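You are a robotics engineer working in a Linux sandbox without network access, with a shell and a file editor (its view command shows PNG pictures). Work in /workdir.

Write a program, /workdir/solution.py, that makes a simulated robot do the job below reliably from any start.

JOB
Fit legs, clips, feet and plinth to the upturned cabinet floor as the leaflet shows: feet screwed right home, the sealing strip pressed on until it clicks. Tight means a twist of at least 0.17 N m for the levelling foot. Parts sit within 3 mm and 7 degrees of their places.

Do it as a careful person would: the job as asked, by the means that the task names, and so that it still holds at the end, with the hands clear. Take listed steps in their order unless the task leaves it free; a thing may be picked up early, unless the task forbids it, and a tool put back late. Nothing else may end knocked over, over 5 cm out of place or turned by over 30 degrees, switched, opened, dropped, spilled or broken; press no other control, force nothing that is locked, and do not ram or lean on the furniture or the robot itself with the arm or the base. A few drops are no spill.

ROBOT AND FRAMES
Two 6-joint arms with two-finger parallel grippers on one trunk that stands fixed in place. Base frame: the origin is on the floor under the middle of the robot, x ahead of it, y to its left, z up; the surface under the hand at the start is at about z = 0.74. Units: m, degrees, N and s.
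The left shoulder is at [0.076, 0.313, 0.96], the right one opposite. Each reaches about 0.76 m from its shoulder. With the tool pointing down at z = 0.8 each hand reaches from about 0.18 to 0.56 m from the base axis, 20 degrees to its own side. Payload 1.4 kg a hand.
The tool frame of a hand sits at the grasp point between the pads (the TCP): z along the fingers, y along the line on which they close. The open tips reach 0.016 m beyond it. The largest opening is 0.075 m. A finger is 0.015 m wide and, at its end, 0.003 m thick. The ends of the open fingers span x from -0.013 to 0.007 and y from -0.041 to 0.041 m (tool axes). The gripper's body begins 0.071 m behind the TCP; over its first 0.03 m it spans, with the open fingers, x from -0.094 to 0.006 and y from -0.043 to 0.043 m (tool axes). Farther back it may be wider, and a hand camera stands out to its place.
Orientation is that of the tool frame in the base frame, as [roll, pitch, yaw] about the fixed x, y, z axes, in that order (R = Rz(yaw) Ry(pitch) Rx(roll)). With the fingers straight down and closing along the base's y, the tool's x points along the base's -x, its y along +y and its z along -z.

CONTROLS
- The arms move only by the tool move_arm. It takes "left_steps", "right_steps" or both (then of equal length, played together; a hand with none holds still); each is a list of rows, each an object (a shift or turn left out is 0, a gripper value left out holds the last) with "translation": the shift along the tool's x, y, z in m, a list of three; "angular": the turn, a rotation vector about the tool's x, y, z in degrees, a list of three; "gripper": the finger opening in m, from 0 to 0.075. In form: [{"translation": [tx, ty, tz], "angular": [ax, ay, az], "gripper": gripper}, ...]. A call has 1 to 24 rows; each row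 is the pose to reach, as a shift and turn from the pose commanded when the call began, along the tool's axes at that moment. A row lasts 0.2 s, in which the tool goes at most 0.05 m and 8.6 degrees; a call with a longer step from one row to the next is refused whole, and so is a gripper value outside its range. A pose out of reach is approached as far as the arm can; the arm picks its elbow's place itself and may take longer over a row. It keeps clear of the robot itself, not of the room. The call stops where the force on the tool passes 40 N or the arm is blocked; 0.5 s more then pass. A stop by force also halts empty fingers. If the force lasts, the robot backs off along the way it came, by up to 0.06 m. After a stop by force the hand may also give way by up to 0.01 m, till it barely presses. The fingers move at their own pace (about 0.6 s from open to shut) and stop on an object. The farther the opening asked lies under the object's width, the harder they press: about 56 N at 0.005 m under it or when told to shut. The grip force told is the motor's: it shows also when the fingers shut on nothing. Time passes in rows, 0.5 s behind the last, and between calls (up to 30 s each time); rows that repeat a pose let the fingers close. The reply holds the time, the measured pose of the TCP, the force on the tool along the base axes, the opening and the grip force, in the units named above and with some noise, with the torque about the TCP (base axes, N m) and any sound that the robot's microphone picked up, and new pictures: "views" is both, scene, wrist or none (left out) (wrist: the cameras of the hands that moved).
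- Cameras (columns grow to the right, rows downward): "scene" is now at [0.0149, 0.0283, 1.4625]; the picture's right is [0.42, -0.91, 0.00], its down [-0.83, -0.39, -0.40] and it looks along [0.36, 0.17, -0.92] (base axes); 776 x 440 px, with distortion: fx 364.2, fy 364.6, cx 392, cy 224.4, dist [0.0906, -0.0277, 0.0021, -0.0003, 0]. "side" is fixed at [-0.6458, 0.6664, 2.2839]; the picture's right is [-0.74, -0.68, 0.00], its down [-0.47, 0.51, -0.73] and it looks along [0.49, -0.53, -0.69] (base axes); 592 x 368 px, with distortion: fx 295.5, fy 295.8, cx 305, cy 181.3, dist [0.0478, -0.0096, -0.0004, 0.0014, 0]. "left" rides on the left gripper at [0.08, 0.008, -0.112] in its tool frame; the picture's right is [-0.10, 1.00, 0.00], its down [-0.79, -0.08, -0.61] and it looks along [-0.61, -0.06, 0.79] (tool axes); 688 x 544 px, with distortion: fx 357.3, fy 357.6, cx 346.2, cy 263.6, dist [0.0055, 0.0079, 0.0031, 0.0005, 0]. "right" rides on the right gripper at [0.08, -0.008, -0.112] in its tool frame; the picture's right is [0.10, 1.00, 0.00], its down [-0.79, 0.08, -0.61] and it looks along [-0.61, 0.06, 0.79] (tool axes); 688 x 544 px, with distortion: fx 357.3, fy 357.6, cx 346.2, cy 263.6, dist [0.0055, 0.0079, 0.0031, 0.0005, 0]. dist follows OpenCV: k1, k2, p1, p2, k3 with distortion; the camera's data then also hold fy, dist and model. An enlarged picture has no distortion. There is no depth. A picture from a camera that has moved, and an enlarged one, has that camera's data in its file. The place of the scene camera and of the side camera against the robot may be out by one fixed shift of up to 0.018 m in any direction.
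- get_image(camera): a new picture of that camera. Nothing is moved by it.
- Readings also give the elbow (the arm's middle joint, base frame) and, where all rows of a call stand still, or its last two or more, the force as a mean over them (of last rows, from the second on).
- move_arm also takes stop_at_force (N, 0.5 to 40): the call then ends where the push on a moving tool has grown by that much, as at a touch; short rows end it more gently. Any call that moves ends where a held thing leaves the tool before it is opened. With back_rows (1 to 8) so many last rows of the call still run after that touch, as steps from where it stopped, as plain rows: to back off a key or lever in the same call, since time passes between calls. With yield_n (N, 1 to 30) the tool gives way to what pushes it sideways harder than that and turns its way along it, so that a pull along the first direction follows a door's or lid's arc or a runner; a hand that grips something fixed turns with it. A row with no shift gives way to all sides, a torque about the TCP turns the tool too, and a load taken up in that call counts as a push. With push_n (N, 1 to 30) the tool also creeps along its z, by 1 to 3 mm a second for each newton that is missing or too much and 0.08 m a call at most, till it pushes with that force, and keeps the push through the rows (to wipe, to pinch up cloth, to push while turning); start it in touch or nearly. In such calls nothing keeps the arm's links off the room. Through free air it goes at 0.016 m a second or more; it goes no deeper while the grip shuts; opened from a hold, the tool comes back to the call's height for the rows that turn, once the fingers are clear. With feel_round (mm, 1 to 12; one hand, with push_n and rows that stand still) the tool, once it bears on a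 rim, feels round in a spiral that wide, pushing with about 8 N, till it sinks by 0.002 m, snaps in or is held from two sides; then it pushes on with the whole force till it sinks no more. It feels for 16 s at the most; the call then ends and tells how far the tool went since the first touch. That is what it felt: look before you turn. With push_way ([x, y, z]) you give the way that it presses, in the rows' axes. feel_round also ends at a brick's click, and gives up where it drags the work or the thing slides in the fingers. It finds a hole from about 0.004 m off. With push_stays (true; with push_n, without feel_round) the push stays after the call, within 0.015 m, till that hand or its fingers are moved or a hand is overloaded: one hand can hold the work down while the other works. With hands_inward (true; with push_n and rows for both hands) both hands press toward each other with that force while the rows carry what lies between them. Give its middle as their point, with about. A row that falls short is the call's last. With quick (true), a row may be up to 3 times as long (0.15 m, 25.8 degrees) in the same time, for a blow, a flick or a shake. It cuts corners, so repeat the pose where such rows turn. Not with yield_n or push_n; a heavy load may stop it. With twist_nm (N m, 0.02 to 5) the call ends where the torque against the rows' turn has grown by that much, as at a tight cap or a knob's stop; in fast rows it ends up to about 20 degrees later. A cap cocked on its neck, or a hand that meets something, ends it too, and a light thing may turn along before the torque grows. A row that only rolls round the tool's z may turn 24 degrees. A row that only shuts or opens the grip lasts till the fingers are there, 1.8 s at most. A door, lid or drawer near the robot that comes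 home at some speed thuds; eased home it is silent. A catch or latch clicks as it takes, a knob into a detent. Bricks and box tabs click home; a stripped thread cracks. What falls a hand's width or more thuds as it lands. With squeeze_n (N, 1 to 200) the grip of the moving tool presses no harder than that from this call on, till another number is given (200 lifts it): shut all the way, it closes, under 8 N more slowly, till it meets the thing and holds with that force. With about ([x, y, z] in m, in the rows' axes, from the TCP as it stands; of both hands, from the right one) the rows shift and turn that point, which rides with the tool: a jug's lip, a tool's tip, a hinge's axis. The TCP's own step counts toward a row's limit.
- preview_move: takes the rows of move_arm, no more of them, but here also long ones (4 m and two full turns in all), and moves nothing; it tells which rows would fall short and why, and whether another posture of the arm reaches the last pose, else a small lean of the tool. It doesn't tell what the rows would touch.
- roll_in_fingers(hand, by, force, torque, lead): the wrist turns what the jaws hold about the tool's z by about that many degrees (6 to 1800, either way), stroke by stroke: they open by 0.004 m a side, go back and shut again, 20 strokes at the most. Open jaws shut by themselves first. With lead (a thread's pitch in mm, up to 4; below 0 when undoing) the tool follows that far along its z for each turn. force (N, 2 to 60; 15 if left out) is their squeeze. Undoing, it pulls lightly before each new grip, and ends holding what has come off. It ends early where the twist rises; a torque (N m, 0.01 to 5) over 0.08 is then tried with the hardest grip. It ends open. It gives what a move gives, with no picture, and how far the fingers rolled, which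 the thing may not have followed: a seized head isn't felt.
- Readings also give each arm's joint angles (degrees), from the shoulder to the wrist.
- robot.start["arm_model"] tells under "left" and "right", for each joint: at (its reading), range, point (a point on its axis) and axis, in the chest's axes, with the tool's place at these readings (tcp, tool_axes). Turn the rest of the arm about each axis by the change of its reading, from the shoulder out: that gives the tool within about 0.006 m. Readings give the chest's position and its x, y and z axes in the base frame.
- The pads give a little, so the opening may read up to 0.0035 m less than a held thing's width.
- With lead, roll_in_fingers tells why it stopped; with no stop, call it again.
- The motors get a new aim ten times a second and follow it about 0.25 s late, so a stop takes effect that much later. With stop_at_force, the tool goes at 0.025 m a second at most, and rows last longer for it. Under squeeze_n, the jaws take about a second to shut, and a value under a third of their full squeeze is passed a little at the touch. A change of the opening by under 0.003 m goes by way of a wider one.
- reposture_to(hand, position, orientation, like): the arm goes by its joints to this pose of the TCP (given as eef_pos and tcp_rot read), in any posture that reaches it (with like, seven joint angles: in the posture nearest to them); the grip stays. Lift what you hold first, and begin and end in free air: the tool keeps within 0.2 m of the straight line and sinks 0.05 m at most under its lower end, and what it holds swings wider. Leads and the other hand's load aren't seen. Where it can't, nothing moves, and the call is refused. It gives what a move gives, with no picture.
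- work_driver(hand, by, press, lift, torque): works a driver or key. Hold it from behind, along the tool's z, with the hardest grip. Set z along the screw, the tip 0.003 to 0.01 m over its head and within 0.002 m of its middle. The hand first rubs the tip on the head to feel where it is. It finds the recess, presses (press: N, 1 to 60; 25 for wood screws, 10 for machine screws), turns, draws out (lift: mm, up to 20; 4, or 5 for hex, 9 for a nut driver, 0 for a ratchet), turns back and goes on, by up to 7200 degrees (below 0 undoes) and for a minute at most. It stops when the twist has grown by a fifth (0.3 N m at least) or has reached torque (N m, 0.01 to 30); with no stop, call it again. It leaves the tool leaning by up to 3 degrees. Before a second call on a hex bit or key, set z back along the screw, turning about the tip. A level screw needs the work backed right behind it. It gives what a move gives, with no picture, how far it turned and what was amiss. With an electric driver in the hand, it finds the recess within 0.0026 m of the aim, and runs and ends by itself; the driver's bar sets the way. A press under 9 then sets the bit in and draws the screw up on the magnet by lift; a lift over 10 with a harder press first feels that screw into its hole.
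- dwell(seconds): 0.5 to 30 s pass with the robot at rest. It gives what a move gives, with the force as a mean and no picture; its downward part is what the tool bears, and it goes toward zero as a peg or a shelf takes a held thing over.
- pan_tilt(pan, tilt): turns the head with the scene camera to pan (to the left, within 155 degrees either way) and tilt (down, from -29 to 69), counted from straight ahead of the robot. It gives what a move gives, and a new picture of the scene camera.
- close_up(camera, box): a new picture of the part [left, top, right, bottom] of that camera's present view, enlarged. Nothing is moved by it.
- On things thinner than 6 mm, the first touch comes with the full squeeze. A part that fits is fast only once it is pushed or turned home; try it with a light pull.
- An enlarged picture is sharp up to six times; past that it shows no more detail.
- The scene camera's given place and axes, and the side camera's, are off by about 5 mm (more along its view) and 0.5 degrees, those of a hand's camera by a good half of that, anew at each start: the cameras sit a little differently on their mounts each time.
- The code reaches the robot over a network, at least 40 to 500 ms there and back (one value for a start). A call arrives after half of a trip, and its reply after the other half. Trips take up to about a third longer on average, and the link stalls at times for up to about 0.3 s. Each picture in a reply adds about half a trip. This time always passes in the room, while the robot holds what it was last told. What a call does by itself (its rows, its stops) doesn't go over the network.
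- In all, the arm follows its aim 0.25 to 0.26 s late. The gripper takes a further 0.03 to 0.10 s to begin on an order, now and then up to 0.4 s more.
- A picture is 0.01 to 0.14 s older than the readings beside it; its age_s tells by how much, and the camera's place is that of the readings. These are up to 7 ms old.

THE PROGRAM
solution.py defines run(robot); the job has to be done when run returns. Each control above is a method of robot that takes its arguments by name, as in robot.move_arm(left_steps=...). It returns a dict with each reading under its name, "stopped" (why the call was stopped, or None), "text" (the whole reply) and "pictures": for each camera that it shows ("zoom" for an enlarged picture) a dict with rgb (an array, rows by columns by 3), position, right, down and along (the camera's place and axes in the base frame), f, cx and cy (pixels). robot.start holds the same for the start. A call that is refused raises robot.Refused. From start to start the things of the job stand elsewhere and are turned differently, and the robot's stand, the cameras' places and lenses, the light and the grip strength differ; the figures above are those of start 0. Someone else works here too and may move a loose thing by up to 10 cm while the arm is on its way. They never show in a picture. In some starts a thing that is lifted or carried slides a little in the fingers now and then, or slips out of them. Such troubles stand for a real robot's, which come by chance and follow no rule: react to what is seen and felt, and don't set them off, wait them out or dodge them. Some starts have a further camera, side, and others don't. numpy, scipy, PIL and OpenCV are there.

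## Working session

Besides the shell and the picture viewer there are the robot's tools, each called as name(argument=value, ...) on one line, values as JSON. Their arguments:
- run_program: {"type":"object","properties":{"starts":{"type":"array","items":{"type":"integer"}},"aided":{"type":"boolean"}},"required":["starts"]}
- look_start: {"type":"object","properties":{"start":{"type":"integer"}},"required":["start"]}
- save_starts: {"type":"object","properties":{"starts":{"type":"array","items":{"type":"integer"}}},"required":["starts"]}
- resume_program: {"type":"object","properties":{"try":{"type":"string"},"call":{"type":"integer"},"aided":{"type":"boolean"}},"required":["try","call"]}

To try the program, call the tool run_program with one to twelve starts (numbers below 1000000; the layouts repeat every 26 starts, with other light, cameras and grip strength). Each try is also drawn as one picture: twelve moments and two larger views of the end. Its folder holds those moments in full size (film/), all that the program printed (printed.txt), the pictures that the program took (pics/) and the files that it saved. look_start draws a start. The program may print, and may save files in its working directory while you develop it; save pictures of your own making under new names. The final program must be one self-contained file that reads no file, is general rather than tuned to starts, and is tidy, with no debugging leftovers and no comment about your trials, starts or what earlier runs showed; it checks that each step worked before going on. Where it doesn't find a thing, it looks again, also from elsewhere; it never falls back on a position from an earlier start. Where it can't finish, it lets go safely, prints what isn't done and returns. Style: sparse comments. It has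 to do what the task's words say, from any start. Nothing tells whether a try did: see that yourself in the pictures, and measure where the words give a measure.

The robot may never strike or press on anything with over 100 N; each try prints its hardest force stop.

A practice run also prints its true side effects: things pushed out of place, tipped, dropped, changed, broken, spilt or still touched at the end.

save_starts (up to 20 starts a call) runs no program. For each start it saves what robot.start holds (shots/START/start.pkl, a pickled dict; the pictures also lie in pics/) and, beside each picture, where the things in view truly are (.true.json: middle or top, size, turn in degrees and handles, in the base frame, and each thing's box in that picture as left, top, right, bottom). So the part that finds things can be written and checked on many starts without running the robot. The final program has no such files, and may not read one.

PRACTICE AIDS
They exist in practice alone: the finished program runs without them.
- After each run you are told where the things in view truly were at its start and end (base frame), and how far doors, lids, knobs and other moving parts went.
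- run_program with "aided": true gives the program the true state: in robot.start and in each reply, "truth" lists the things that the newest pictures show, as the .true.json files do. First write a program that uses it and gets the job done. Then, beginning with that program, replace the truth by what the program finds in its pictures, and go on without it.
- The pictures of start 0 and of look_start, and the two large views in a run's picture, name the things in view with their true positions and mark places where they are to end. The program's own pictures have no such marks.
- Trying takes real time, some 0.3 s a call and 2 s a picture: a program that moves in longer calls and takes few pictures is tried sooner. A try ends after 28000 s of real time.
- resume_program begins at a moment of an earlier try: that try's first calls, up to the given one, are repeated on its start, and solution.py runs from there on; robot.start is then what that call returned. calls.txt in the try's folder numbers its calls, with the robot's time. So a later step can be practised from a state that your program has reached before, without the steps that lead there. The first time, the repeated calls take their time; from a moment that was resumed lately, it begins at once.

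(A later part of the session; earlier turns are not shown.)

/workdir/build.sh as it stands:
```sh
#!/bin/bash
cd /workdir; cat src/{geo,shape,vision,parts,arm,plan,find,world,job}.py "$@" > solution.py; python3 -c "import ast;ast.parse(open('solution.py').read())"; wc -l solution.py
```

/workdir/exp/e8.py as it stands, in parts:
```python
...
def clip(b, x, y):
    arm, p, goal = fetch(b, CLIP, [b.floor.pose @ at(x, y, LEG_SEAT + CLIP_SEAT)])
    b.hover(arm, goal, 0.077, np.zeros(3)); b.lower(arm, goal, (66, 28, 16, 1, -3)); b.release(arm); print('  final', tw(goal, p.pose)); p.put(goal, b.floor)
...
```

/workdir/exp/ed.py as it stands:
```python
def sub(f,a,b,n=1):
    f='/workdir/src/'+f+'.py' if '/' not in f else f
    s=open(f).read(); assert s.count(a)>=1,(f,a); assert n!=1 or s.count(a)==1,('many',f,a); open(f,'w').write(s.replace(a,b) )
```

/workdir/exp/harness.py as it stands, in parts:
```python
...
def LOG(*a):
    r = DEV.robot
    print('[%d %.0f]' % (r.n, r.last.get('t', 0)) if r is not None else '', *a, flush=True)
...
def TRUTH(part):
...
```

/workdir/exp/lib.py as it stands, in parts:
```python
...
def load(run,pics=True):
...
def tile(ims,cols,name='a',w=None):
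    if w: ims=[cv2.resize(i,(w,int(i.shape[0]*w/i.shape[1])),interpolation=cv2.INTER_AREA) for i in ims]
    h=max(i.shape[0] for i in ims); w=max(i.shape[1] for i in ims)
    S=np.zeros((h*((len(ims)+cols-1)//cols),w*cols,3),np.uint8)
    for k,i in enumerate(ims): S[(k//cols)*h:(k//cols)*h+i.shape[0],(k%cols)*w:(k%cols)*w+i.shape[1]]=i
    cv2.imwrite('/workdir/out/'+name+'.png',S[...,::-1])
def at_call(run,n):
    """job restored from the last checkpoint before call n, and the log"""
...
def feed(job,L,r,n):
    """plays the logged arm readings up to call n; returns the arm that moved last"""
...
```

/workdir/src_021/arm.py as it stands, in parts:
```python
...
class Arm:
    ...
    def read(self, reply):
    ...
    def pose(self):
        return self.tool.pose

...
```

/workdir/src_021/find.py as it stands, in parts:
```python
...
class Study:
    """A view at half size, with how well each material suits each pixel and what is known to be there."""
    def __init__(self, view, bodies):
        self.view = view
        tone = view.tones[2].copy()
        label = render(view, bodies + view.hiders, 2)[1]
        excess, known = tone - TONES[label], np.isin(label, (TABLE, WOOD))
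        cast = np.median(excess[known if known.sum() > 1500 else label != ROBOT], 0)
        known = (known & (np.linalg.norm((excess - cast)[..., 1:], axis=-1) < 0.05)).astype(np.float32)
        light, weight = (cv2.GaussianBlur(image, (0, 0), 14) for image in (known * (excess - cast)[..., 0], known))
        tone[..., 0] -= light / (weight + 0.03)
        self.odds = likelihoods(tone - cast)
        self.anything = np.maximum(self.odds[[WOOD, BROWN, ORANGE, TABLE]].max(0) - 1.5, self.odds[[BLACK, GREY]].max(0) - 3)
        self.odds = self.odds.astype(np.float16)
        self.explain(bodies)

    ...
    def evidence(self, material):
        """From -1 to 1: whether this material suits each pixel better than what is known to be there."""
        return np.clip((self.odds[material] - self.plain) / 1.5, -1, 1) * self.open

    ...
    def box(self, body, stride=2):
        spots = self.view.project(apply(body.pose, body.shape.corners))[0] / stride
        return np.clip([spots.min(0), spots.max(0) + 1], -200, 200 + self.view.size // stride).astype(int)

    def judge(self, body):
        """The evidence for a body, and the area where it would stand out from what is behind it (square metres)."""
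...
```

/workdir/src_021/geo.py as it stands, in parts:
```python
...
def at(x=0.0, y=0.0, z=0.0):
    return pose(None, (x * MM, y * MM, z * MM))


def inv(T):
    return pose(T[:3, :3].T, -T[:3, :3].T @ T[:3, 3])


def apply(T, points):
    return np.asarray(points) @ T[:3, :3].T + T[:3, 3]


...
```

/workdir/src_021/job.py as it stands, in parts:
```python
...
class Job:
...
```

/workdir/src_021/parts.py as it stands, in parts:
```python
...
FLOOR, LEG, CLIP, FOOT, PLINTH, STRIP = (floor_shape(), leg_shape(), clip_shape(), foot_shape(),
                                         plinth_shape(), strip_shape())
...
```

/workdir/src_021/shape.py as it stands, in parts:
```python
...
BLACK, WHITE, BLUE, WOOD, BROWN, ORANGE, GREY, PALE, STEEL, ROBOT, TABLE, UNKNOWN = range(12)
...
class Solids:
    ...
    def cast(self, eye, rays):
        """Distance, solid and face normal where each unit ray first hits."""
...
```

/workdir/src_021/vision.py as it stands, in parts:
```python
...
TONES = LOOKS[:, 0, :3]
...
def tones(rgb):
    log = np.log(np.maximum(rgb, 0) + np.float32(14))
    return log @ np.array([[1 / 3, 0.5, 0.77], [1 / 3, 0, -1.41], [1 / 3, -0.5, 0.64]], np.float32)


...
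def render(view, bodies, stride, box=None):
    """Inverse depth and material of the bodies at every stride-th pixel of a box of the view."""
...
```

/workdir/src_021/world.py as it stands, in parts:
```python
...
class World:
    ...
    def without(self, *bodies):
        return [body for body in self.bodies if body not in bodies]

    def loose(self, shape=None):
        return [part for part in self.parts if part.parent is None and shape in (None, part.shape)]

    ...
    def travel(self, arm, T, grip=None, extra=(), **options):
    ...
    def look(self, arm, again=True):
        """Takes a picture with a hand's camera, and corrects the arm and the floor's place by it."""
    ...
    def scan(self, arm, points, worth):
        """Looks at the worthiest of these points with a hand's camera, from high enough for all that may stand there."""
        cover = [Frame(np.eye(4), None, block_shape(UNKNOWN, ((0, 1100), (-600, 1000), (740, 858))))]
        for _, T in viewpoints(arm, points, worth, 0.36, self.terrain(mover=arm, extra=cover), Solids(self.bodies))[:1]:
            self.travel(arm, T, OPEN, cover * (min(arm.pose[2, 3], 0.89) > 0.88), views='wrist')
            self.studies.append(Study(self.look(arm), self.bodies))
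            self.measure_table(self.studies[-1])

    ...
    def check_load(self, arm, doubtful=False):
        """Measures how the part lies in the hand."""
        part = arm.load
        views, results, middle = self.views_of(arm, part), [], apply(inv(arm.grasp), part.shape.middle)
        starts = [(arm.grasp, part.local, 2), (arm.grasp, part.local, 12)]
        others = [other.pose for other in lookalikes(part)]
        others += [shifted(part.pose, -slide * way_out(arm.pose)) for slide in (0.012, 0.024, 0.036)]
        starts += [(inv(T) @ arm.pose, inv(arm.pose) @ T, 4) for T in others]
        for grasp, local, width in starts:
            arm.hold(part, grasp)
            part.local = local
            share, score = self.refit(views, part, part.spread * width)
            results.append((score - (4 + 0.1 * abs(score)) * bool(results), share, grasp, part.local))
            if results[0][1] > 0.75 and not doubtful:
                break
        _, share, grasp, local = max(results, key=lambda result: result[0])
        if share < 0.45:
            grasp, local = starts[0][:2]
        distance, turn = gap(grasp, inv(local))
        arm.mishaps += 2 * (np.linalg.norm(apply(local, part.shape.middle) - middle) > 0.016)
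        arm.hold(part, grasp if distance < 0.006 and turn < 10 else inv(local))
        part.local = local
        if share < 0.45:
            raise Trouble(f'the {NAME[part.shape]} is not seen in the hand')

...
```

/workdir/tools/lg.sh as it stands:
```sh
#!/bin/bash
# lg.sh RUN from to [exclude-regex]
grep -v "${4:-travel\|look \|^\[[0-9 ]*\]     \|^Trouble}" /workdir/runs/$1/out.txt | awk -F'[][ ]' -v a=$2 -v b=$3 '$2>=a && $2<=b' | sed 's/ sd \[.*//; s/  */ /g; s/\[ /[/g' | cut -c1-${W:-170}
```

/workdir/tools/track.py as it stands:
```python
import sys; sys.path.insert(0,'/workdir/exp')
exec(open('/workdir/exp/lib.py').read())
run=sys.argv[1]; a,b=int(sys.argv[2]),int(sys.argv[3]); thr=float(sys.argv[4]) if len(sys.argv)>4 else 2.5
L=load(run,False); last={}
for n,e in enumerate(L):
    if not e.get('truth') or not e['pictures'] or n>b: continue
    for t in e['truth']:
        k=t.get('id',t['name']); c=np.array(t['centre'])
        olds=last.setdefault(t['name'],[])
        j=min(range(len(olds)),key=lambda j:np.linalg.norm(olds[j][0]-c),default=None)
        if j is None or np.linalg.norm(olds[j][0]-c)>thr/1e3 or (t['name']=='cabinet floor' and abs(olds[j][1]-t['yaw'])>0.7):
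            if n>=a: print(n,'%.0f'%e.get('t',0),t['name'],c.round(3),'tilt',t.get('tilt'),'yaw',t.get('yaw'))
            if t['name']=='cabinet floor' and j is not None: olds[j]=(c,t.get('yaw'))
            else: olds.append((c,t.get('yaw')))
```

View /workdir/out/a.png

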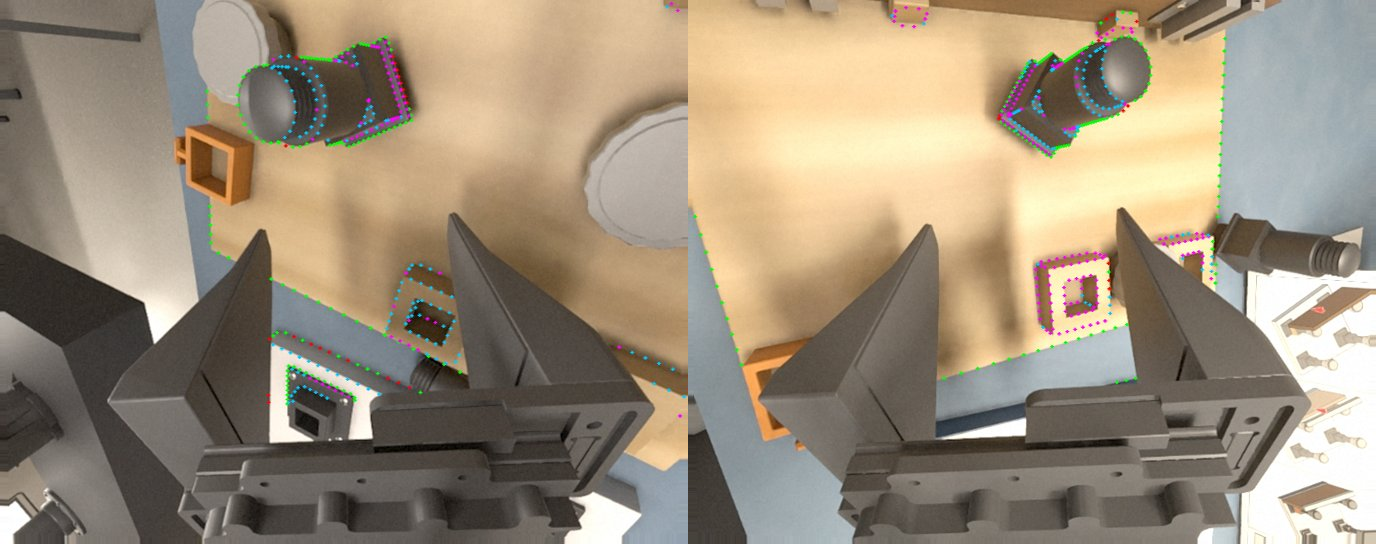

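```bash
cd /workdir; grep -n "TONES\|EMPHASIS" src/*.py | cut -c1-200 | head; grep -n -A14 "^def likelihoods" src/*.py | cut -c1-170; grep -n -B2 -A12 "self.tones" src/vision.py | cut -c1-170 | head -50
cat > /tmp/t.py <<'E'
exec(open('/workdir/exp/lib.py').read())
ims=[]
for run,n in (('021_start2',21),('021_start22',20)):
    job,L,r=at_call(run,n); arm=feed(job,L,r,n); w=job.world
    part=min(w.loose(LEG),key=lambda p:np.linalg.norm(p.middle-arm.pose[:3,3])); b=w.without(part)
    st=Study(w.look(arm),b); print(st.judge(part))
    lab=render(st.view,[part],2)[1]==BLACK; t=st.view.tones[2]
    print('leg tone',np.percentile(t[lab],(10,50,90),0),'wood',np.median(t[st.label==WOOD],0),'table',np.median(t[st.label==TABLE],0))
    print(np.median(st.odds[:,lab],1), np.median(st.plain[lab]))
    ims+=[cv2.resize(st.view.rgb,t.shape[1::-1]),np.stack([(st.evidence(BLACK)*127+128).astype(np.uint8)]*3,-1)]
tile(ims,4); print(TONES)
E
python3 /tmp/t.py
```

```text
src/find.py:93:        excess, known = tone - TONES[label], np.isin(label, (TABLE, WOOD))
src/vision.py:18:TONES = LOOKS[:, 0, :3]
src/vision.py:19:EMPHASIS, SHADE = np.array([1.0, 3.4, 3.0], np.float32), np.array([0.6, 0, 0])
src/vision.py:64:        return (tones(lookup(self.smooth, pixels)) if blur == 1 else lookup(self.tones[blur], pixels / blur)) * EMPHASIS
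src/vision.py:149:        tone = TONES[material] + SHADE * (np.maximum(face[..., 2:], 0) - 1)
src/vision.py:150:        change = (tone[1] - tone[0]) * EMPHASIS
src/vision.py:174:        tone = tones(profile) * EMPHASIS
src/world.py:124:        return match_plan(plan_view(whole, TABLE_Z + 0.016), FLOOR, turns, TONES * EMPHASIS, cv2.TM_CCOEFF_NORMED)
src/world.py:127:        tone = plan_view(whole, TABLE_Z + 0.012) / EMPHASIS
src/world.py:130:        odds = likelihoods(tone - np.median(around[around[:, 1] < np.percentile(around[:, 1], 35)], 0) + TONES[TABLE])
src/vision.py:28:def likelihoods(tone):
src/vision.py-29-    """The log likelihood of each material at each pixel of a white-balanced picture."""
src/vision.py-30-    planes = np.ascontiguousarray(np.moveaxis(tone, -1, 0))
src/vision.py-31-
src/vision.py-32-    def likelihood(look):
src/vision.py-33-        miss = sum(((plane - mean) / spread) ** 2 for plane, mean, spread in zip(planes, look, look[3:]))
src/vision.py-34-        return -np.log(look[3:]).sum() - 5.5 * np.log1p(miss / 8)
src/vision.py-35-
src/vision.py-36-    return np.stack([np.maximum(likelihood(lit), likelihood(shaded)) for lit, shaded in LOOKS])
src/vision.py-37-
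src/vision.py-38-
src/vision.py-39-def camera_pose(picture):
src/vision.py-40-    u, _, v = np.linalg.svd(np.stack([picture['right'], picture['down'], picture['along']], 1))
src/vision.py-41-    return pose(u @ v, picture['position'])
src/vision.py-42-
57-            self.rgb = cv2.remap(self.rgb, *grid, cv2.INTER_CUBIC, borderMode=cv2.BORDER_REPLICATE)
58-        self.smooth = cv2.GaussianBlur(self.rgb.astype(np.float32), (0, 0), 0.6)
59:        self.tones, self.hiders = {2: cv2.pyrDown(tones(self.smooth))}, []
60-        for blur in (4, 8):
61:            self.tones[blur] = cv2.pyrDown(self.tones[blur // 2])
62-
63-    def tone(self, pixels, blur):
64:        return (tones(lookup(self.smooth, pixels)) if blur == 1 else lookup(self.tones[blur], pixels / blur)) * EMPHASIS
65-
66-    def project(self, points):
67-        q = apply(inv(self.frame.pose), points)
68-        return q[..., :2] / np.maximum(q[..., 2:], 0.01) * self.f + self.c, q[..., 2]
69-
70-    def rays(self, pixels):
71-        q = (np.asarray(pixels, float) - self.c) / self.f
72-        return unit(np.concatenate([q, np.ones_like(q[..., :1])], -1) @ self.frame.pose[:3, :3].T)
73-
74-    def ground(self, pixels, z):
75-        eye, rays = self.frame.pose[:3, 3], self.rays(pixels)
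76-        return eye + rays * (z - eye[2]) / np.minimum(rays[..., 2:], -1e-3)
[21 78] look left sup 0.82 66 floor 0.71 41 cam [ 0.16 -0.13 -0.32 -0.43 -0.61 -1.61] floor [0.02 0.38 0.14]
(-0.00021395219668740535, 0.0018254628302267764)
leg tone [[ 3.78  0.05 -0.03]
 [ 4.07  0.11  0.  ]
 [ 4.6   0.26  0.02]] wood [ 4.95  0.28 -0.04] table [ 4.77 -0.09 -0.03]
[ 5.36  5.47 -2.17  1.3   0.39 -2.2   6.71  4.74  6.73  5.71  0.22  3.44] 5.328125
[20 69] look left sup 0.90 59 floor 1.00 3 cam [ 0.04  0.19  0.11 -0.25  2.19 -0.2 ] floor [ 0.    0.01 -0.14]
(0.00016600294700726433, 0.0020254937275355185)
leg tone [[ 3.94  0.09 -0.04]
 [ 4.19  0.17 -0.  ]
 [ 4.72  0.3   0.02]] wood [ 5.24  0.29 -0.07] table [ 5.06 -0.06 -0.04]
[ 4.82  3.94 -3.03  0.81  1.92 -1.67  6.3   3.3   6.5   5.07 -1.67  3.35] 4.7335367
[[-1.15 -0.01  0.01]
 [ 0.   -0.03  0.  ]
 [-0.6  -0.28 -0.01]
 [-0.48  0.22 -0.06]
 [-0.85  0.24 -0.  ]
 [-0.65  0.45 -0.01]
 [-0.45  0.    0.  ]
 [-0.17 -0.01 -0.  ]
 [-0.7   0.03  0.  ]
 [-1.3   0.    0.  ]
 [-0.82 -0.16 -0.03]
 [-0.8   0.    0.  ]]
```

View /workdir/out/a.png

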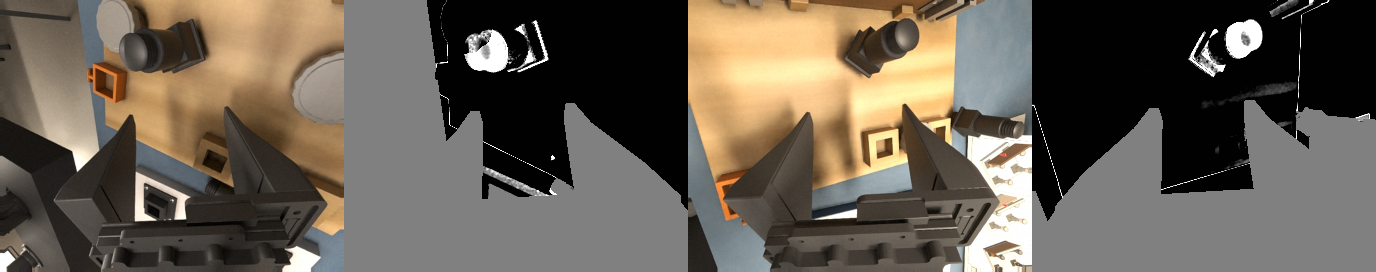

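```bash
cd /workdir; sed -n 1,27p src/vision.py | cut -c1-190; head -12 src/shape.py; cat >> /tmp/t.py <<'E'
E
python3 - <<'E'
s=open('/tmp/t.py').read()
s=s.replace("    print(np.median(st.odds","""    ev=st.evidence(BLACK); off=np.median(t[st.label==WOOD],0)-TONES[WOOD]
    print('bad leg',np.percentile(t[lab&(ev<-0.5)]-off,(10,50,90),0)); wd=t[(st.label==WOOD)&~cv2.dilate(lab.astype(np.uint8),np.ones((9,9))).astype(bool)&(st.open>0)]-off; print('wood dark',np.percentile(wd[:,0],(0.3,1,3,10)), np.median(wd[wd[:,0]<np.percentile(wd[:,0],1)],0))
    print(np.median(st.odds""").replace("; print(TONES)","")
open('/tmp/t.py','w').write(s)
E
python3 /tmp/t.py | grep -A3 "bad leg"
```

```text
# ---------------------------------------------------------------- fitting shapes to pictures

# For each material, lit and shaded: log brightness, warmth and hue against white, then their spreads.
LOOKS = np.array([
    [[-1.15, -0.012, 0.008, 0.42, 0.022, 0.016], [-1.85, 0.05, 0.005, 0.33, 0.065, 0.035]],
    [[0.00, -0.03, 0.000, 0.15, 0.035, 0.018], [-0.60, 0.00, 0.000, 0.40, 0.040, 0.018]],
    [[-0.60, -0.28, -0.010, 0.15, 0.030, 0.020], [-1.50, -0.26, 0.000, 0.25, 0.050, 0.030]],
    [[-0.48, 0.215, -0.064, 0.14, 0.028, 0.016], [-1.05, 0.24, -0.058, 0.35, 0.055, 0.020]],
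    [[-0.85, 0.24, -0.003, 0.28, 0.040, 0.017], [-1.15, 0.35, -0.030, 0.22, 0.030, 0.018]],
    [[-0.65, 0.45, -0.010, 0.17, 0.070, 0.045], [-1.45, 0.59, -0.020, 0.33, 0.100, 0.060]],
    [[-0.45, 0.00, 0.000, 0.19, 0.018, 0.012], [-1.05, 0.07, -0.005, 0.28, 0.065, 0.018]],
    [[-0.17, -0.012, -0.004, 0.13, 0.018, 0.012], [-0.55, 0.03, -0.003, 0.25, 0.040, 0.014]],
    [[-0.70, 0.03, 0.000, 0.25, 0.035, 0.015], [-1.30, 0.06, 0.000, 0.28, 0.045, 0.020]],
    [[-1.30, 0.00, 0.000, 0.50, 0.050, 0.030], [-1.30, 0.00, 0.000, 0.50, 0.050, 0.030]],
    [[-0.82, -0.16, -0.030, 0.16, 0.020, 0.015], [-1.45, -0.15, -0.025, 0.35, 0.040, 0.025]],
    [[-0.80, 0.00, 0.000, 0.90, 0.300, 0.100], [-0.80, 0.00, 0.000, 0.90, 0.300, 0.100]]], np.float32)
TONES = LOOKS[:, 0, :3]
EMPHASIS, SHADE = np.array([1.0, 3.4, 3.0], np.float32), np.array([0.6, 0, 0])
DICE = np.random.default_rng(0)


def tones(rgb):
    log = np.log(np.maximum(rgb, 0) + np.float32(14))
    return log @ np.array([[1 / 3, 0.5, 0.77], [1 / 3, 0, -1.41], [1 / 3, -0.5, 0.64]], np.float32)



# ---------------------------------------------------------------- shapes

FACES = 18
BLACK, WHITE, BLUE, WOOD, BROWN, ORANGE, GREY, PALE, STEEL, ROBOT, TABLE, UNKNOWN = range(12)


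class Shape:
    """Convex solids, given in mm, and the edges by which they are found in pictures."""

    def __init__(self, spacing=4.0):
        self.spacing = spacing
bad leg [[-1.63  0.07 -0.06]
 [-1.52  0.17 -0.04]
 [-0.88  0.21 -0.02]]
wood dark [-2.04 -1.74 -1.24 -0.88] [-1.99  0.29 -0.08]
--
bad leg [[-1.77  0.17 -0.05]
 [-1.64  0.21 -0.02]
 [-1.1   0.26 -0.  ]]
wood dark [-1.51 -1.33 -1.11 -0.86] [-1.45  0.39 -0.06]
```

```bash
cd /workdir; python3 - <<'E'
exec(open('/workdir/exp/ed.py').read())
sub('find','''        self.anything = np.maximum(''','''        # A black part beside the wood takes on its tint.
        np.maximum(self.odds[BLACK], self.odds[WOOD], out=self.odds[BLACK], where=(tone - cast)[..., 0] < -1.3)
        self.anything = np.maximum(''')
sub('world',"cover * (min(arm.pose[2, 3], 0.89) > 0.88)","cover if arm.pose[2, 3] > 0.88 else []")
sub('world',"        arm.mishaps += 2 * (np.linalg.norm(apply(local, part.shape.middle) - middle) > 0.016)\n","        if np.linalg.norm(apply(local, part.shape.middle) - middle) > 0.016:\n            arm.mishaps += 2\n")
E
python3 /tmp/t.py | grep "^("; ./build.sh exp/dev.py exp/harness.py
```

```text
(-0.00016091359477890456, 0.0018254628302267764)
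(0.0001968642271812965, 0.0020254937275355185)
2645 solution.py
```

run_program(starts=[1,5], aided=true)

```text
start 1: the program ran to its end; ended at 1778 s after 860 calls; force stops 0; side effects: none; picture: runs/022_start1/film.png
truly, at the start (base frame, m): cabinet floor middle [0.495, 0.16, 0.759], turned -90.0 degrees; cabinet leg middle [0.727, 0.413, 0.756], turned -7.0 degrees; plinth clip middle [0.386, 0.353, 0.762], turned 90.0 degrees; cabinet leg middle [0.59, -0.065, 0.801], turned -90.0 degrees; plinth clip middle [0.406, -0.14, 0.762], turned 6.0 degrees; cabinet leg middle [0.571, 0.461, 0.768], turned -47.0 degrees; cabinet leg middle [0.409, -0.008, 0.759], turned 110.0 degrees; plinth middle [0.457, 0.628, 0.8], turned 75.0 degrees; levelling foot middle [0.295, 0.466, 0.762], turned 68.0 degrees; levelling foot middle [0.294, -0.101, 0.762], turned -94.0 degrees; levelling foot middle [0.292, 0.232, 0.755], turned -86.0 degrees; levelling foot middle [0.5, -0.33, 0.755], turned -19.0 degrees; sealing strip middle [0.501, -0.262, 0.759], turned 0.0 degrees; parts board middle [0.475, -0.15, 0.755], turned -90.0 degrees; parts board middle [0.475, 0.47, 0.756], turned -90.0 degrees
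truly, at the end (base frame, m): cabinet floor middle [0.495, 0.16, 0.759], turned -90.0 degrees; cabinet leg middle [0.576, 0.265, 0.808], turned 179.0 degrees; plinth clip middle [0.411, 0.266, 0.792], turned -91.0 degrees; cabinet leg middle [0.414, 0.056, 0.808], turned -91.0 degrees; plinth clip middle [0.408, 0.056, 0.792], turned -91.0 degrees; cabinet leg middle [0.574, 0.055, 0.808], turned -92.0 degrees; cabinet leg middle [0.416, 0.266, 0.808], turned -90.0 degrees; plinth middle [0.378, 0.16, 0.808], turned -91.0 degrees; levelling foot middle [0.576, 0.265, 0.856], turned 131.0 degrees; levelling foot middle [0.574, 0.055, 0.856], turned 4.0 degrees; levelling foot middle [0.416, 0.266, 0.856], turned -158.0 degrees; levelling foot middle [0.414, 0.056, 0.856], turned 18.0 degrees; sealing strip middle [0.372, 0.16, 0.856], turned 89.0 degrees; parts board middle [0.475, -0.15, 0.755], turned -90.0 degrees
All parts are fitted.
[860 1776] END cpu 132 mem 349

start 5: the program ran to its end; ended at 1257 s after 608 calls; force stops 0; side effects: none; picture: runs/022_start5/film.png
truly, at the start (base frame, m): cabinet floor middle [0.444, 0.198, 0.759], turned -91.0 degrees; cabinet leg middle [0.622, 0.498, 0.787], turned -55.0 degrees; plinth clip middle [0.357, 0.481, 0.762], turned -65.0 degrees; cabinet leg middle [0.54, -0.015, 0.801], turned -90.0 degrees; plinth clip middle [0.354, -0.033, 0.762], turned -34.0 degrees; cabinet leg middle [0.465, 0.371, 0.756], turned -84.0 degrees; cabinet leg middle [0.445, -0.015, 0.801], turned -90.0 degrees; plinth middle [0.405, 0.744, 0.754], turned -10.0 degrees; levelling foot middle [0.54, 0.476, 0.767], turned 68.0 degrees; levelling foot middle [0.577, -0.113, 0.767], turned 115.0 degrees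; levelling foot middle [0.238, 0.526, 0.762], turned -137.0 degrees; levelling foot middle [0.477, -0.111, 0.767], turned 103.0 degrees; sealing strip middle [0.432, -0.222, 0.759], turned 174.0 degrees; parts board middle [0.425, 0.52, 0.756], turned -90.0 degrees; parts board middle [0.425, -0.1, 0.755], turned -90.0 degrees
truly, at the end (base frame, m): cabinet floor middle [0.444, 0.198, 0.759], turned -91.0 degrees; cabinet leg middle [0.526, 0.302, 0.808], turned -91.0 degrees; plinth clip middle [0.361, 0.305, 0.792], turned -93.0 degrees; cabinet leg middle [0.363, 0.094, 0.808], turned -92.0 degrees; plinth clip middle [0.357, 0.095, 0.792], turned -93.0 degrees; cabinet leg middle [0.523, 0.092, 0.808], turned -93.0 degrees; cabinet leg middle [0.366, 0.304, 0.808], turned -93.0 degrees; plinth middle [0.477, 0.745, 0.754], turned -10.0 degrees; levelling foot middle [0.366, 0.304, 0.856], turned -34.0 degrees; levelling foot middle [0.523, 0.092, 0.856], turned 172.0 degrees; levelling foot middle [0.526, 0.302, 0.856], turned 91.0 degrees; levelling foot middle [0.363, 0.094, 0.856], turned 111.0 degrees; sealing strip middle [0.432, -0.222, 0.759], turned 174.0 degrees; parts board middle [0.425, 0.52, 0.756], turned -90.0 degrees; parts board middle [0.425, -0.1, 0.755], turned -90.0 degrees
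[472 1004] TROUBLE the foot is not seen in the hand 

[608 1257] END cpu 83 mem 300
```

```bash
cd /workdir; tail -32 runs/022_start5/out.txt | sed 's/ sd \[.*//; s/  */ /g' | cut -c1-170; W=150 tools/lg.sh 022_start5 460 474
```

```text
[608 1257] look left sup 1.00 10 floor 0.00 0 cam [-0.02 -0.03 -0.01 -0.16 0.2 -0.05] floor [0. 0. 0.]
[608 1257] look left sup 1.00 10 floor 0.00 0 cam [-0.02 -0.03 -0.01 -0.16 0.2 -0.05] floor [0. 0. 0.]
[608 1257] look left sup 1.00 10 floor 0.00 0 cam [-0.02 -0.03 -0.01 -0.16 0.2 -0.05] floor [0. 0. 0.]
[608 1257] examine plinth q 0.00 ev 0.56 moved [-6.8 -2.66 12.38] 5 deg truth: d [ 4. 2. -13.] tilt 90/94
Traceback (most recent call last):
 File "solution.py", line 2641, in run
 DEV.world = job.world; job.run()
 ~~~~~~~^^
 File "solution.py", line 2523, in run
 self.advance()
 ~~~~~~~~~~~~^^
 File "solution.py", line 2165, in advance
 self.fetch(self.world.loose(shape), slots)
 ~~~~~~~~~~^^^^^^^^^^^^^^^^^^^^^^^^^^^^^^^^
 File "solution.py", line 2182, in fetch
 return self.scoop(part, studies)
 ~~~~~~~~~~^^^^^^^^^^^^^^^
 File "solution.py", line 2239, in scoop
 world.examine(arm, part, studies)
 ~~~~~~~~~~~~~^^^^^^^^^^^^^^^^^^^^
 File "solution.py", line 1894, in examine
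 found = next(iter(detect(shape, 1, studies, bodies, terrain)), None)
 ~~~~~~^^^^^^^^^^^^^^^^^^^^^^^^^^^^^^^^^^^^
 File "solution.py", line 1574, in detect
 body, quality = best_guess(study.guesses(shape, pixel, terrain), study, studies, bodies + list(found), terrain)
 ~~~~~~~~~~~~~^^^^^^^^^^^^^^^^^^^^^^^
 File "solution.py", line 1485, in guesses
 _, score, _, shift = cv2.minMaxLoc(cv2.matchTemplate(evidence[b:d, a:c], outline, cv2.TM_CCORR))
 ~~~~~~~~~~~~~~~~~^^^^^^^^^^^^^^^^^^^^^^^^^^^^^^^^^^^^^^^^^^^
cv2.error: OpenCV(4.12.0) /io/opencv/modules/imgproc/src/templmatch.cpp:587: error: (-215:Assertion failed) corr.rows <= img.rows + templ.rows - 1 && corr.cols <= img.col

[608 1257] END cpu 83 mem 300
[460 975] refit foot 0.96 52 score 18 [-0.01 0.28 0. 0.05 -0.04 -0.06]
[460 975] TIGHT truth: d [1. -0. 0.] tilt 0/0
[460 975] FETCH foot [0.58 -0.11 0.77] right cost 12.7 truth: d [-1. 0. -1.] tilt 0/6
[463 985] examine foot q 1.68 ev 0.96 moved [0.67 -1.78 0.58] 9 deg truth: d [-1. 2. -1.] tilt 0/0
[463 985] plan right cost 12.1 grasp [-2.05 -0.55 26.12] w 49/61 tilt in part 45 world 45 take 5.0
[464 989] examine foot q 1.56 ev 0.95 moved [0.61 0.39 -1.4 ] 2 deg truth: d [-2. 2. 0.] tilt 0/1
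[469 997] at [0.22 -0.23 -0.09 -1.35 -0.43 0.75] [0.4 0.5 1.2]
[470 998] shut 47.9 of 49.0 57.0 [-1.6 -0.3 1.4]
[471 1001] refit foot 0.75 36 score 32 [-1. 1.25 0.14 -4.43 0.19 0.26]
[471 1001] refit foot 0.75 36 score 32 [-1. 1.25 0.14 -4.43 0.2 0.27]
[471 1001] refit foot 0.42 57 score -28 [0.51 1.53 -0. 1.62 -0.48 0.88]
[471 1001] refit foot 0.69 35 score 17 [-0.55 3.26 0.12 -2.38 1.2 10.78]
[471 1001] refit foot 0.66 35 score -12 [4.6 -4.02 0.14 6.49 5.79 20.69]
[471 1001] refit foot 0.07 72 score -58 [0.81 -6.63 -0.02 10.11 1.19 4.29]
[471 1001] DELIVER foot right [('insert', 6.7)]
[472 1004] refit foot 0.38 9 score -8 [1.57 -2.9 0.12 -1.76 1.4 0.23]
[472 1004] refit foot 0.19 11 score -16 [-2.38 7.39 -0.03 -2.15 -0.71 12.13]
[472 1004] refit foot 0.26 35 score -34 [2.99 7.23 0.19 -5.25 -1.11 1.94]
[472 1004] refit foot 0.22 5 score -29 [-0.44 1.48 0.01 -1.24 -0.24 0.17]
[472 1004] refit foot 0.26 4 score -24 [-2.67 2.75 0.04 3.12 -1.77 8.37]
[472 1004] refit foot 0.27 15 score -32 [1.86 -5.52 -0.06 4.23 2.15 -1.02]
[472 1004] TROUBLE the foot is not seen in the hand <- advance:2159 deliver:2284 insert:2347 check_load:1875
```

```bash
cd /workdir; W=170 tools/lg.sh 022_start5 596 610 "^\[[0-9 ]*\]     " | uniq | head -30; ls runs/022_start5/d*c47[12]* runs/022_start5/d*c60*; cat tools/dj.py
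```

```text
[602 1236] stroke 16 total 1104 w 47.5 F [2.3 -1.6 3. ] M [0.12 0.14 0.5 ] None 
[604 1239] look left sup 0.95 87 floor 0.96 73 cam [-0.02 -0.04 -0.04 -0.17 0.07 -0.03] floor [-0.03 -0.94 0.08]
[604 1239] refit foot 0.83 29 score 20 [-0.2 -0.02 0. 0.21 0.41 0.41]
[604 1239] TIGHT truth: d [1. 0. 0.] tilt 0/0
[604 1239] FETCH plinth [0.41 0.75 0.75] left cost inf truth: d [-3. -2. 2.] tilt 90/90
[604 1239] travel left [0.39 0.66 0.9 ] 2 cut 0.0
[605 1244] look left sup 1.00 37 floor 0.00 0 cam [-0.08 0.04 0.02 0.12 0.25 0.24] floor [0. 0. 0.]
[605 1244] examine plinth q 1.96 ev 0.96 moved [-0.94 -2.25 1.78] 0 deg truth: d [-2. 1. 0.] tilt 90/90
[605 1244] travel left [0.4 0.63 0.9 ] 1 cut 0.0
[607 1253] look left sup 1.00 42 floor 0.00 0 cam [0.04 -0.18 -0.01 -0.34 -0.05 0.19] floor [0. 0. 0.]
[607 1253] examine plinth q 1.85 ev 0.87 moved [0.91 0.76 0.42] 1 deg truth: d [-3. -0. -0.] tilt 90/90
[607 1253] travel left [0.42 0.68 0.83] 1 cut 0.0
[608 1257] look left sup 1.00 10 floor 0.00 0 cam [-0.02 -0.03 -0.01 -0.16 0.2 -0.05] floor [0. 0. 0.]
[608 1257] examine plinth q 0.00 ev 0.56 moved [-6.8 -2.66 12.38] 5 deg truth: d [4. 2. -13.] tilt 90/94
[608 1257] END cpu 83 mem 300
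runs/022_start5/d109_c471_refit.jpg
runs/022_start5/d110_c471_refit.jpg
runs/022_start5/d111_c471_refit.jpg
runs/022_start5/d112_c471_refit.jpg
runs/022_start5/d113_c471_refit.jpg
runs/022_start5/d114_c471_refit.jpg
runs/022_start5/d115_c472_refit.jpg
runs/022_start5/d116_c472_refit.jpg
runs/022_start5/d117_c472_refit.jpg
runs/022_start5/d118_c472_refit.jpg
runs/022_start5/d119_c472_refit.jpg
runs/022_start5/d120_c472_refit.jpg
runs/022_start5/d129_c604_refit.jpg
runs/022_start5/d130_c605_examine.jpg
runs/022_start5/d131_c607_examine.jpg
runs/022_start5/d132_c608_examine.jpg
import sys,glob,cv2,numpy as np
run=sys.argv[1]; fs=[f for k in sys.argv[2].split(',') for f in sorted(glob.glob(f'/workdir/runs/{run}/d{int(k):03d}*'))]
w=int(sys.argv[3]) if len(sys.argv)>3 else 560; cols=int(sys.argv[4]) if len(sys.argv)>4 else 3
ims=[]
for f in fs:
    i=cv2.imread(f); i=cv2.resize(i,(w,int(i.shape[0]*w/i.shape[1])),interpolation=cv2.INTER_AREA); cv2.putText(i,f.split('/')[-1][1:-4],(4,16),0,.55,(0,255,255),2); ims.append(i)
h=max(i.shape[0] for i in ims); S=np.zeros((h*((len(ims)+cols-1)//cols),w*min(cols,len(ims)),3),np.uint8)
for k,i in enumerate(ims): S[(k//cols)*h:(k//cols)*h+i.shape[0],(k%cols)*w:(k%cols)*w+w]=i
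cv2.imwrite('/workdir/out/a.png',S)
```

```bash
cd /workdir; python3 tools/dj.py 022_start5 109,115,130,131,132 480 3; python3 tools/track.py 022_start5 590 609 3
```

```text
608 1257 plinth [0.48 0.74 0.75] tilt 90 yaw -10.0
```

View /workdir/out/a.png

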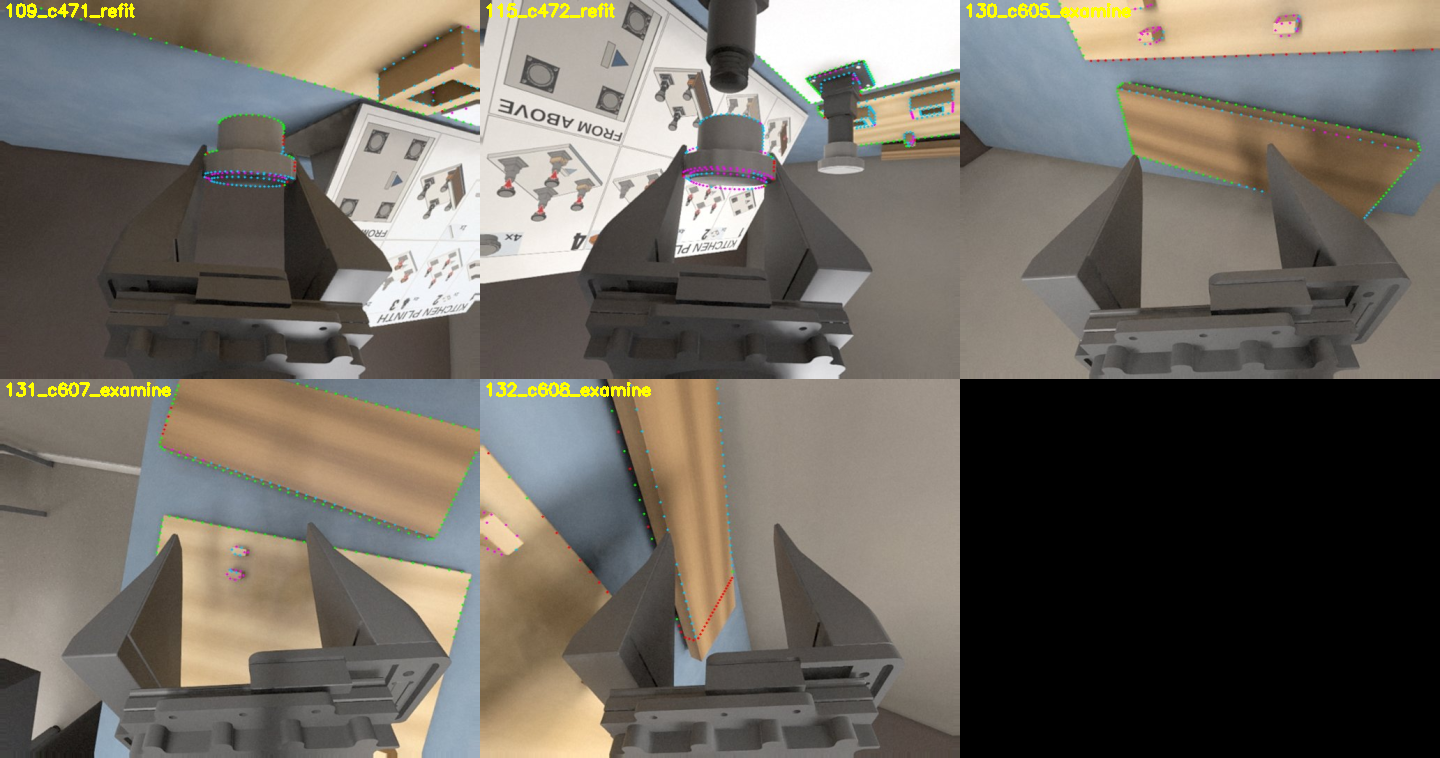

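```bash
cd /workdir; python3 - <<'E'
exec(open('/workdir/exp/ed.py').read())
sub('find',"return np.clip([spots.min(0), spots.max(0) + 1], -200, 200 + self.view.size // stride).astype(int)","return np.clip([spots.min(0), spots.max(0)], -200, 200 + self.view.size // stride).astype(int) + [[0], [1]]")
E
for th in -1.3 -1.1 -0.95; do sed -i "s/where=(tone - cast)\[..., 0\] < -[0-9.]*/where=(tone - cast)[..., 0] < $th/" src/find.py; python3 /tmp/t.py | grep "^(" ; done; python3 - <<'E'
exec(open('/workdir/exp/lib.py').read())
job,L,r=at_call('021_start2',21); arm=feed(job,L,r,21); w=job.world
part=min(w.loose(LEG),key=lambda p:np.linalg.norm(p.middle-arm.pose[:3,3])); b=w.without(part)
st=Study(w.look(arm),b); lab=render(st.view,[part],2)[1]==BLACK; bad=lab&(st.evidence(BLACK)<-0.5)
print(bad.sum(),lab.sum(),np.median(st.odds[:,bad],1),np.median(st.plain[bad]),np.median(st.anything[bad]),np.unique(st.label[bad],return_counts=True))
E
```

```text
(-0.00016091359477890456, 0.0018254628302267764)
(0.0001968642271812965, 0.0020254937275355185)
(5.2460333065824096e-05, 0.0018254628302267764)
(0.0004594138876430922, 0.0020254937275355185)
(0.00030915178280924697, 0.0018254628302267764)
(0.0006172630994060555, 0.0020254937275355185)
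[21 78] look left sup 0.82 66 floor 0.71 41 cam [ 0.16 -0.13 -0.32 -0.43 -0.61 -1.61] floor [0.02 0.38 0.14]
656 3509 [ 2.32  2.55 -4.62  4.54  3.1   0.15  6.13  3.72  4.77  3.07 -3.17  3.39] 6.763672 4.9762874 (array([3, 6], dtype=uint8), array([530, 126]))
```

```bash
cd /workdir; python3 - <<'E'
exec(open('/workdir/exp/ed.py').read())
sub('find',"where=(tone - cast)[..., 0] < -0.95","where=view.tones[2][..., 0] - cast[0] < -1.3")
E
python3 /tmp/t.py | grep "^("
cat >> exp/harness.py <<'E'
class Enough(Exception): pass
def ONLY(shapes):
    def advance(s):
        for sl in s.slots: sl.done = sl.shape not in shapes
        _advance(s)
    def insert(s, arm, slot, same):
        s.world.travel(arm, slot.pose @ at(*slot.way_in[0]) @ at(z=20) @ same @ inv(arm.load.local), views='wrist'); s.world.check_load(arm, True)
        LOG('READY', TRUTH(arm.load)); raise Enough()
    _advance = Job.advance; Job.advance = advance; Job.insert = insert
if os.path.exists('/workdir/only.txt') and os.getcwd().startswith('/workdir/runs'): ONLY([PLINTH])
E
head -3 exp/dev.py; sed -i '1a import os' exp/harness.py; touch only.txt; ./build.sh exp/dev.py exp/harness.py
```

```text
(0.0003917581801461785, 0.0018254628302267764)
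(0.0006126361453811311, 0.0020254937275355185)

# ======== dev harness (not part of the final program)
import pickle, time, os, sys, traceback
2656 solution.py
```

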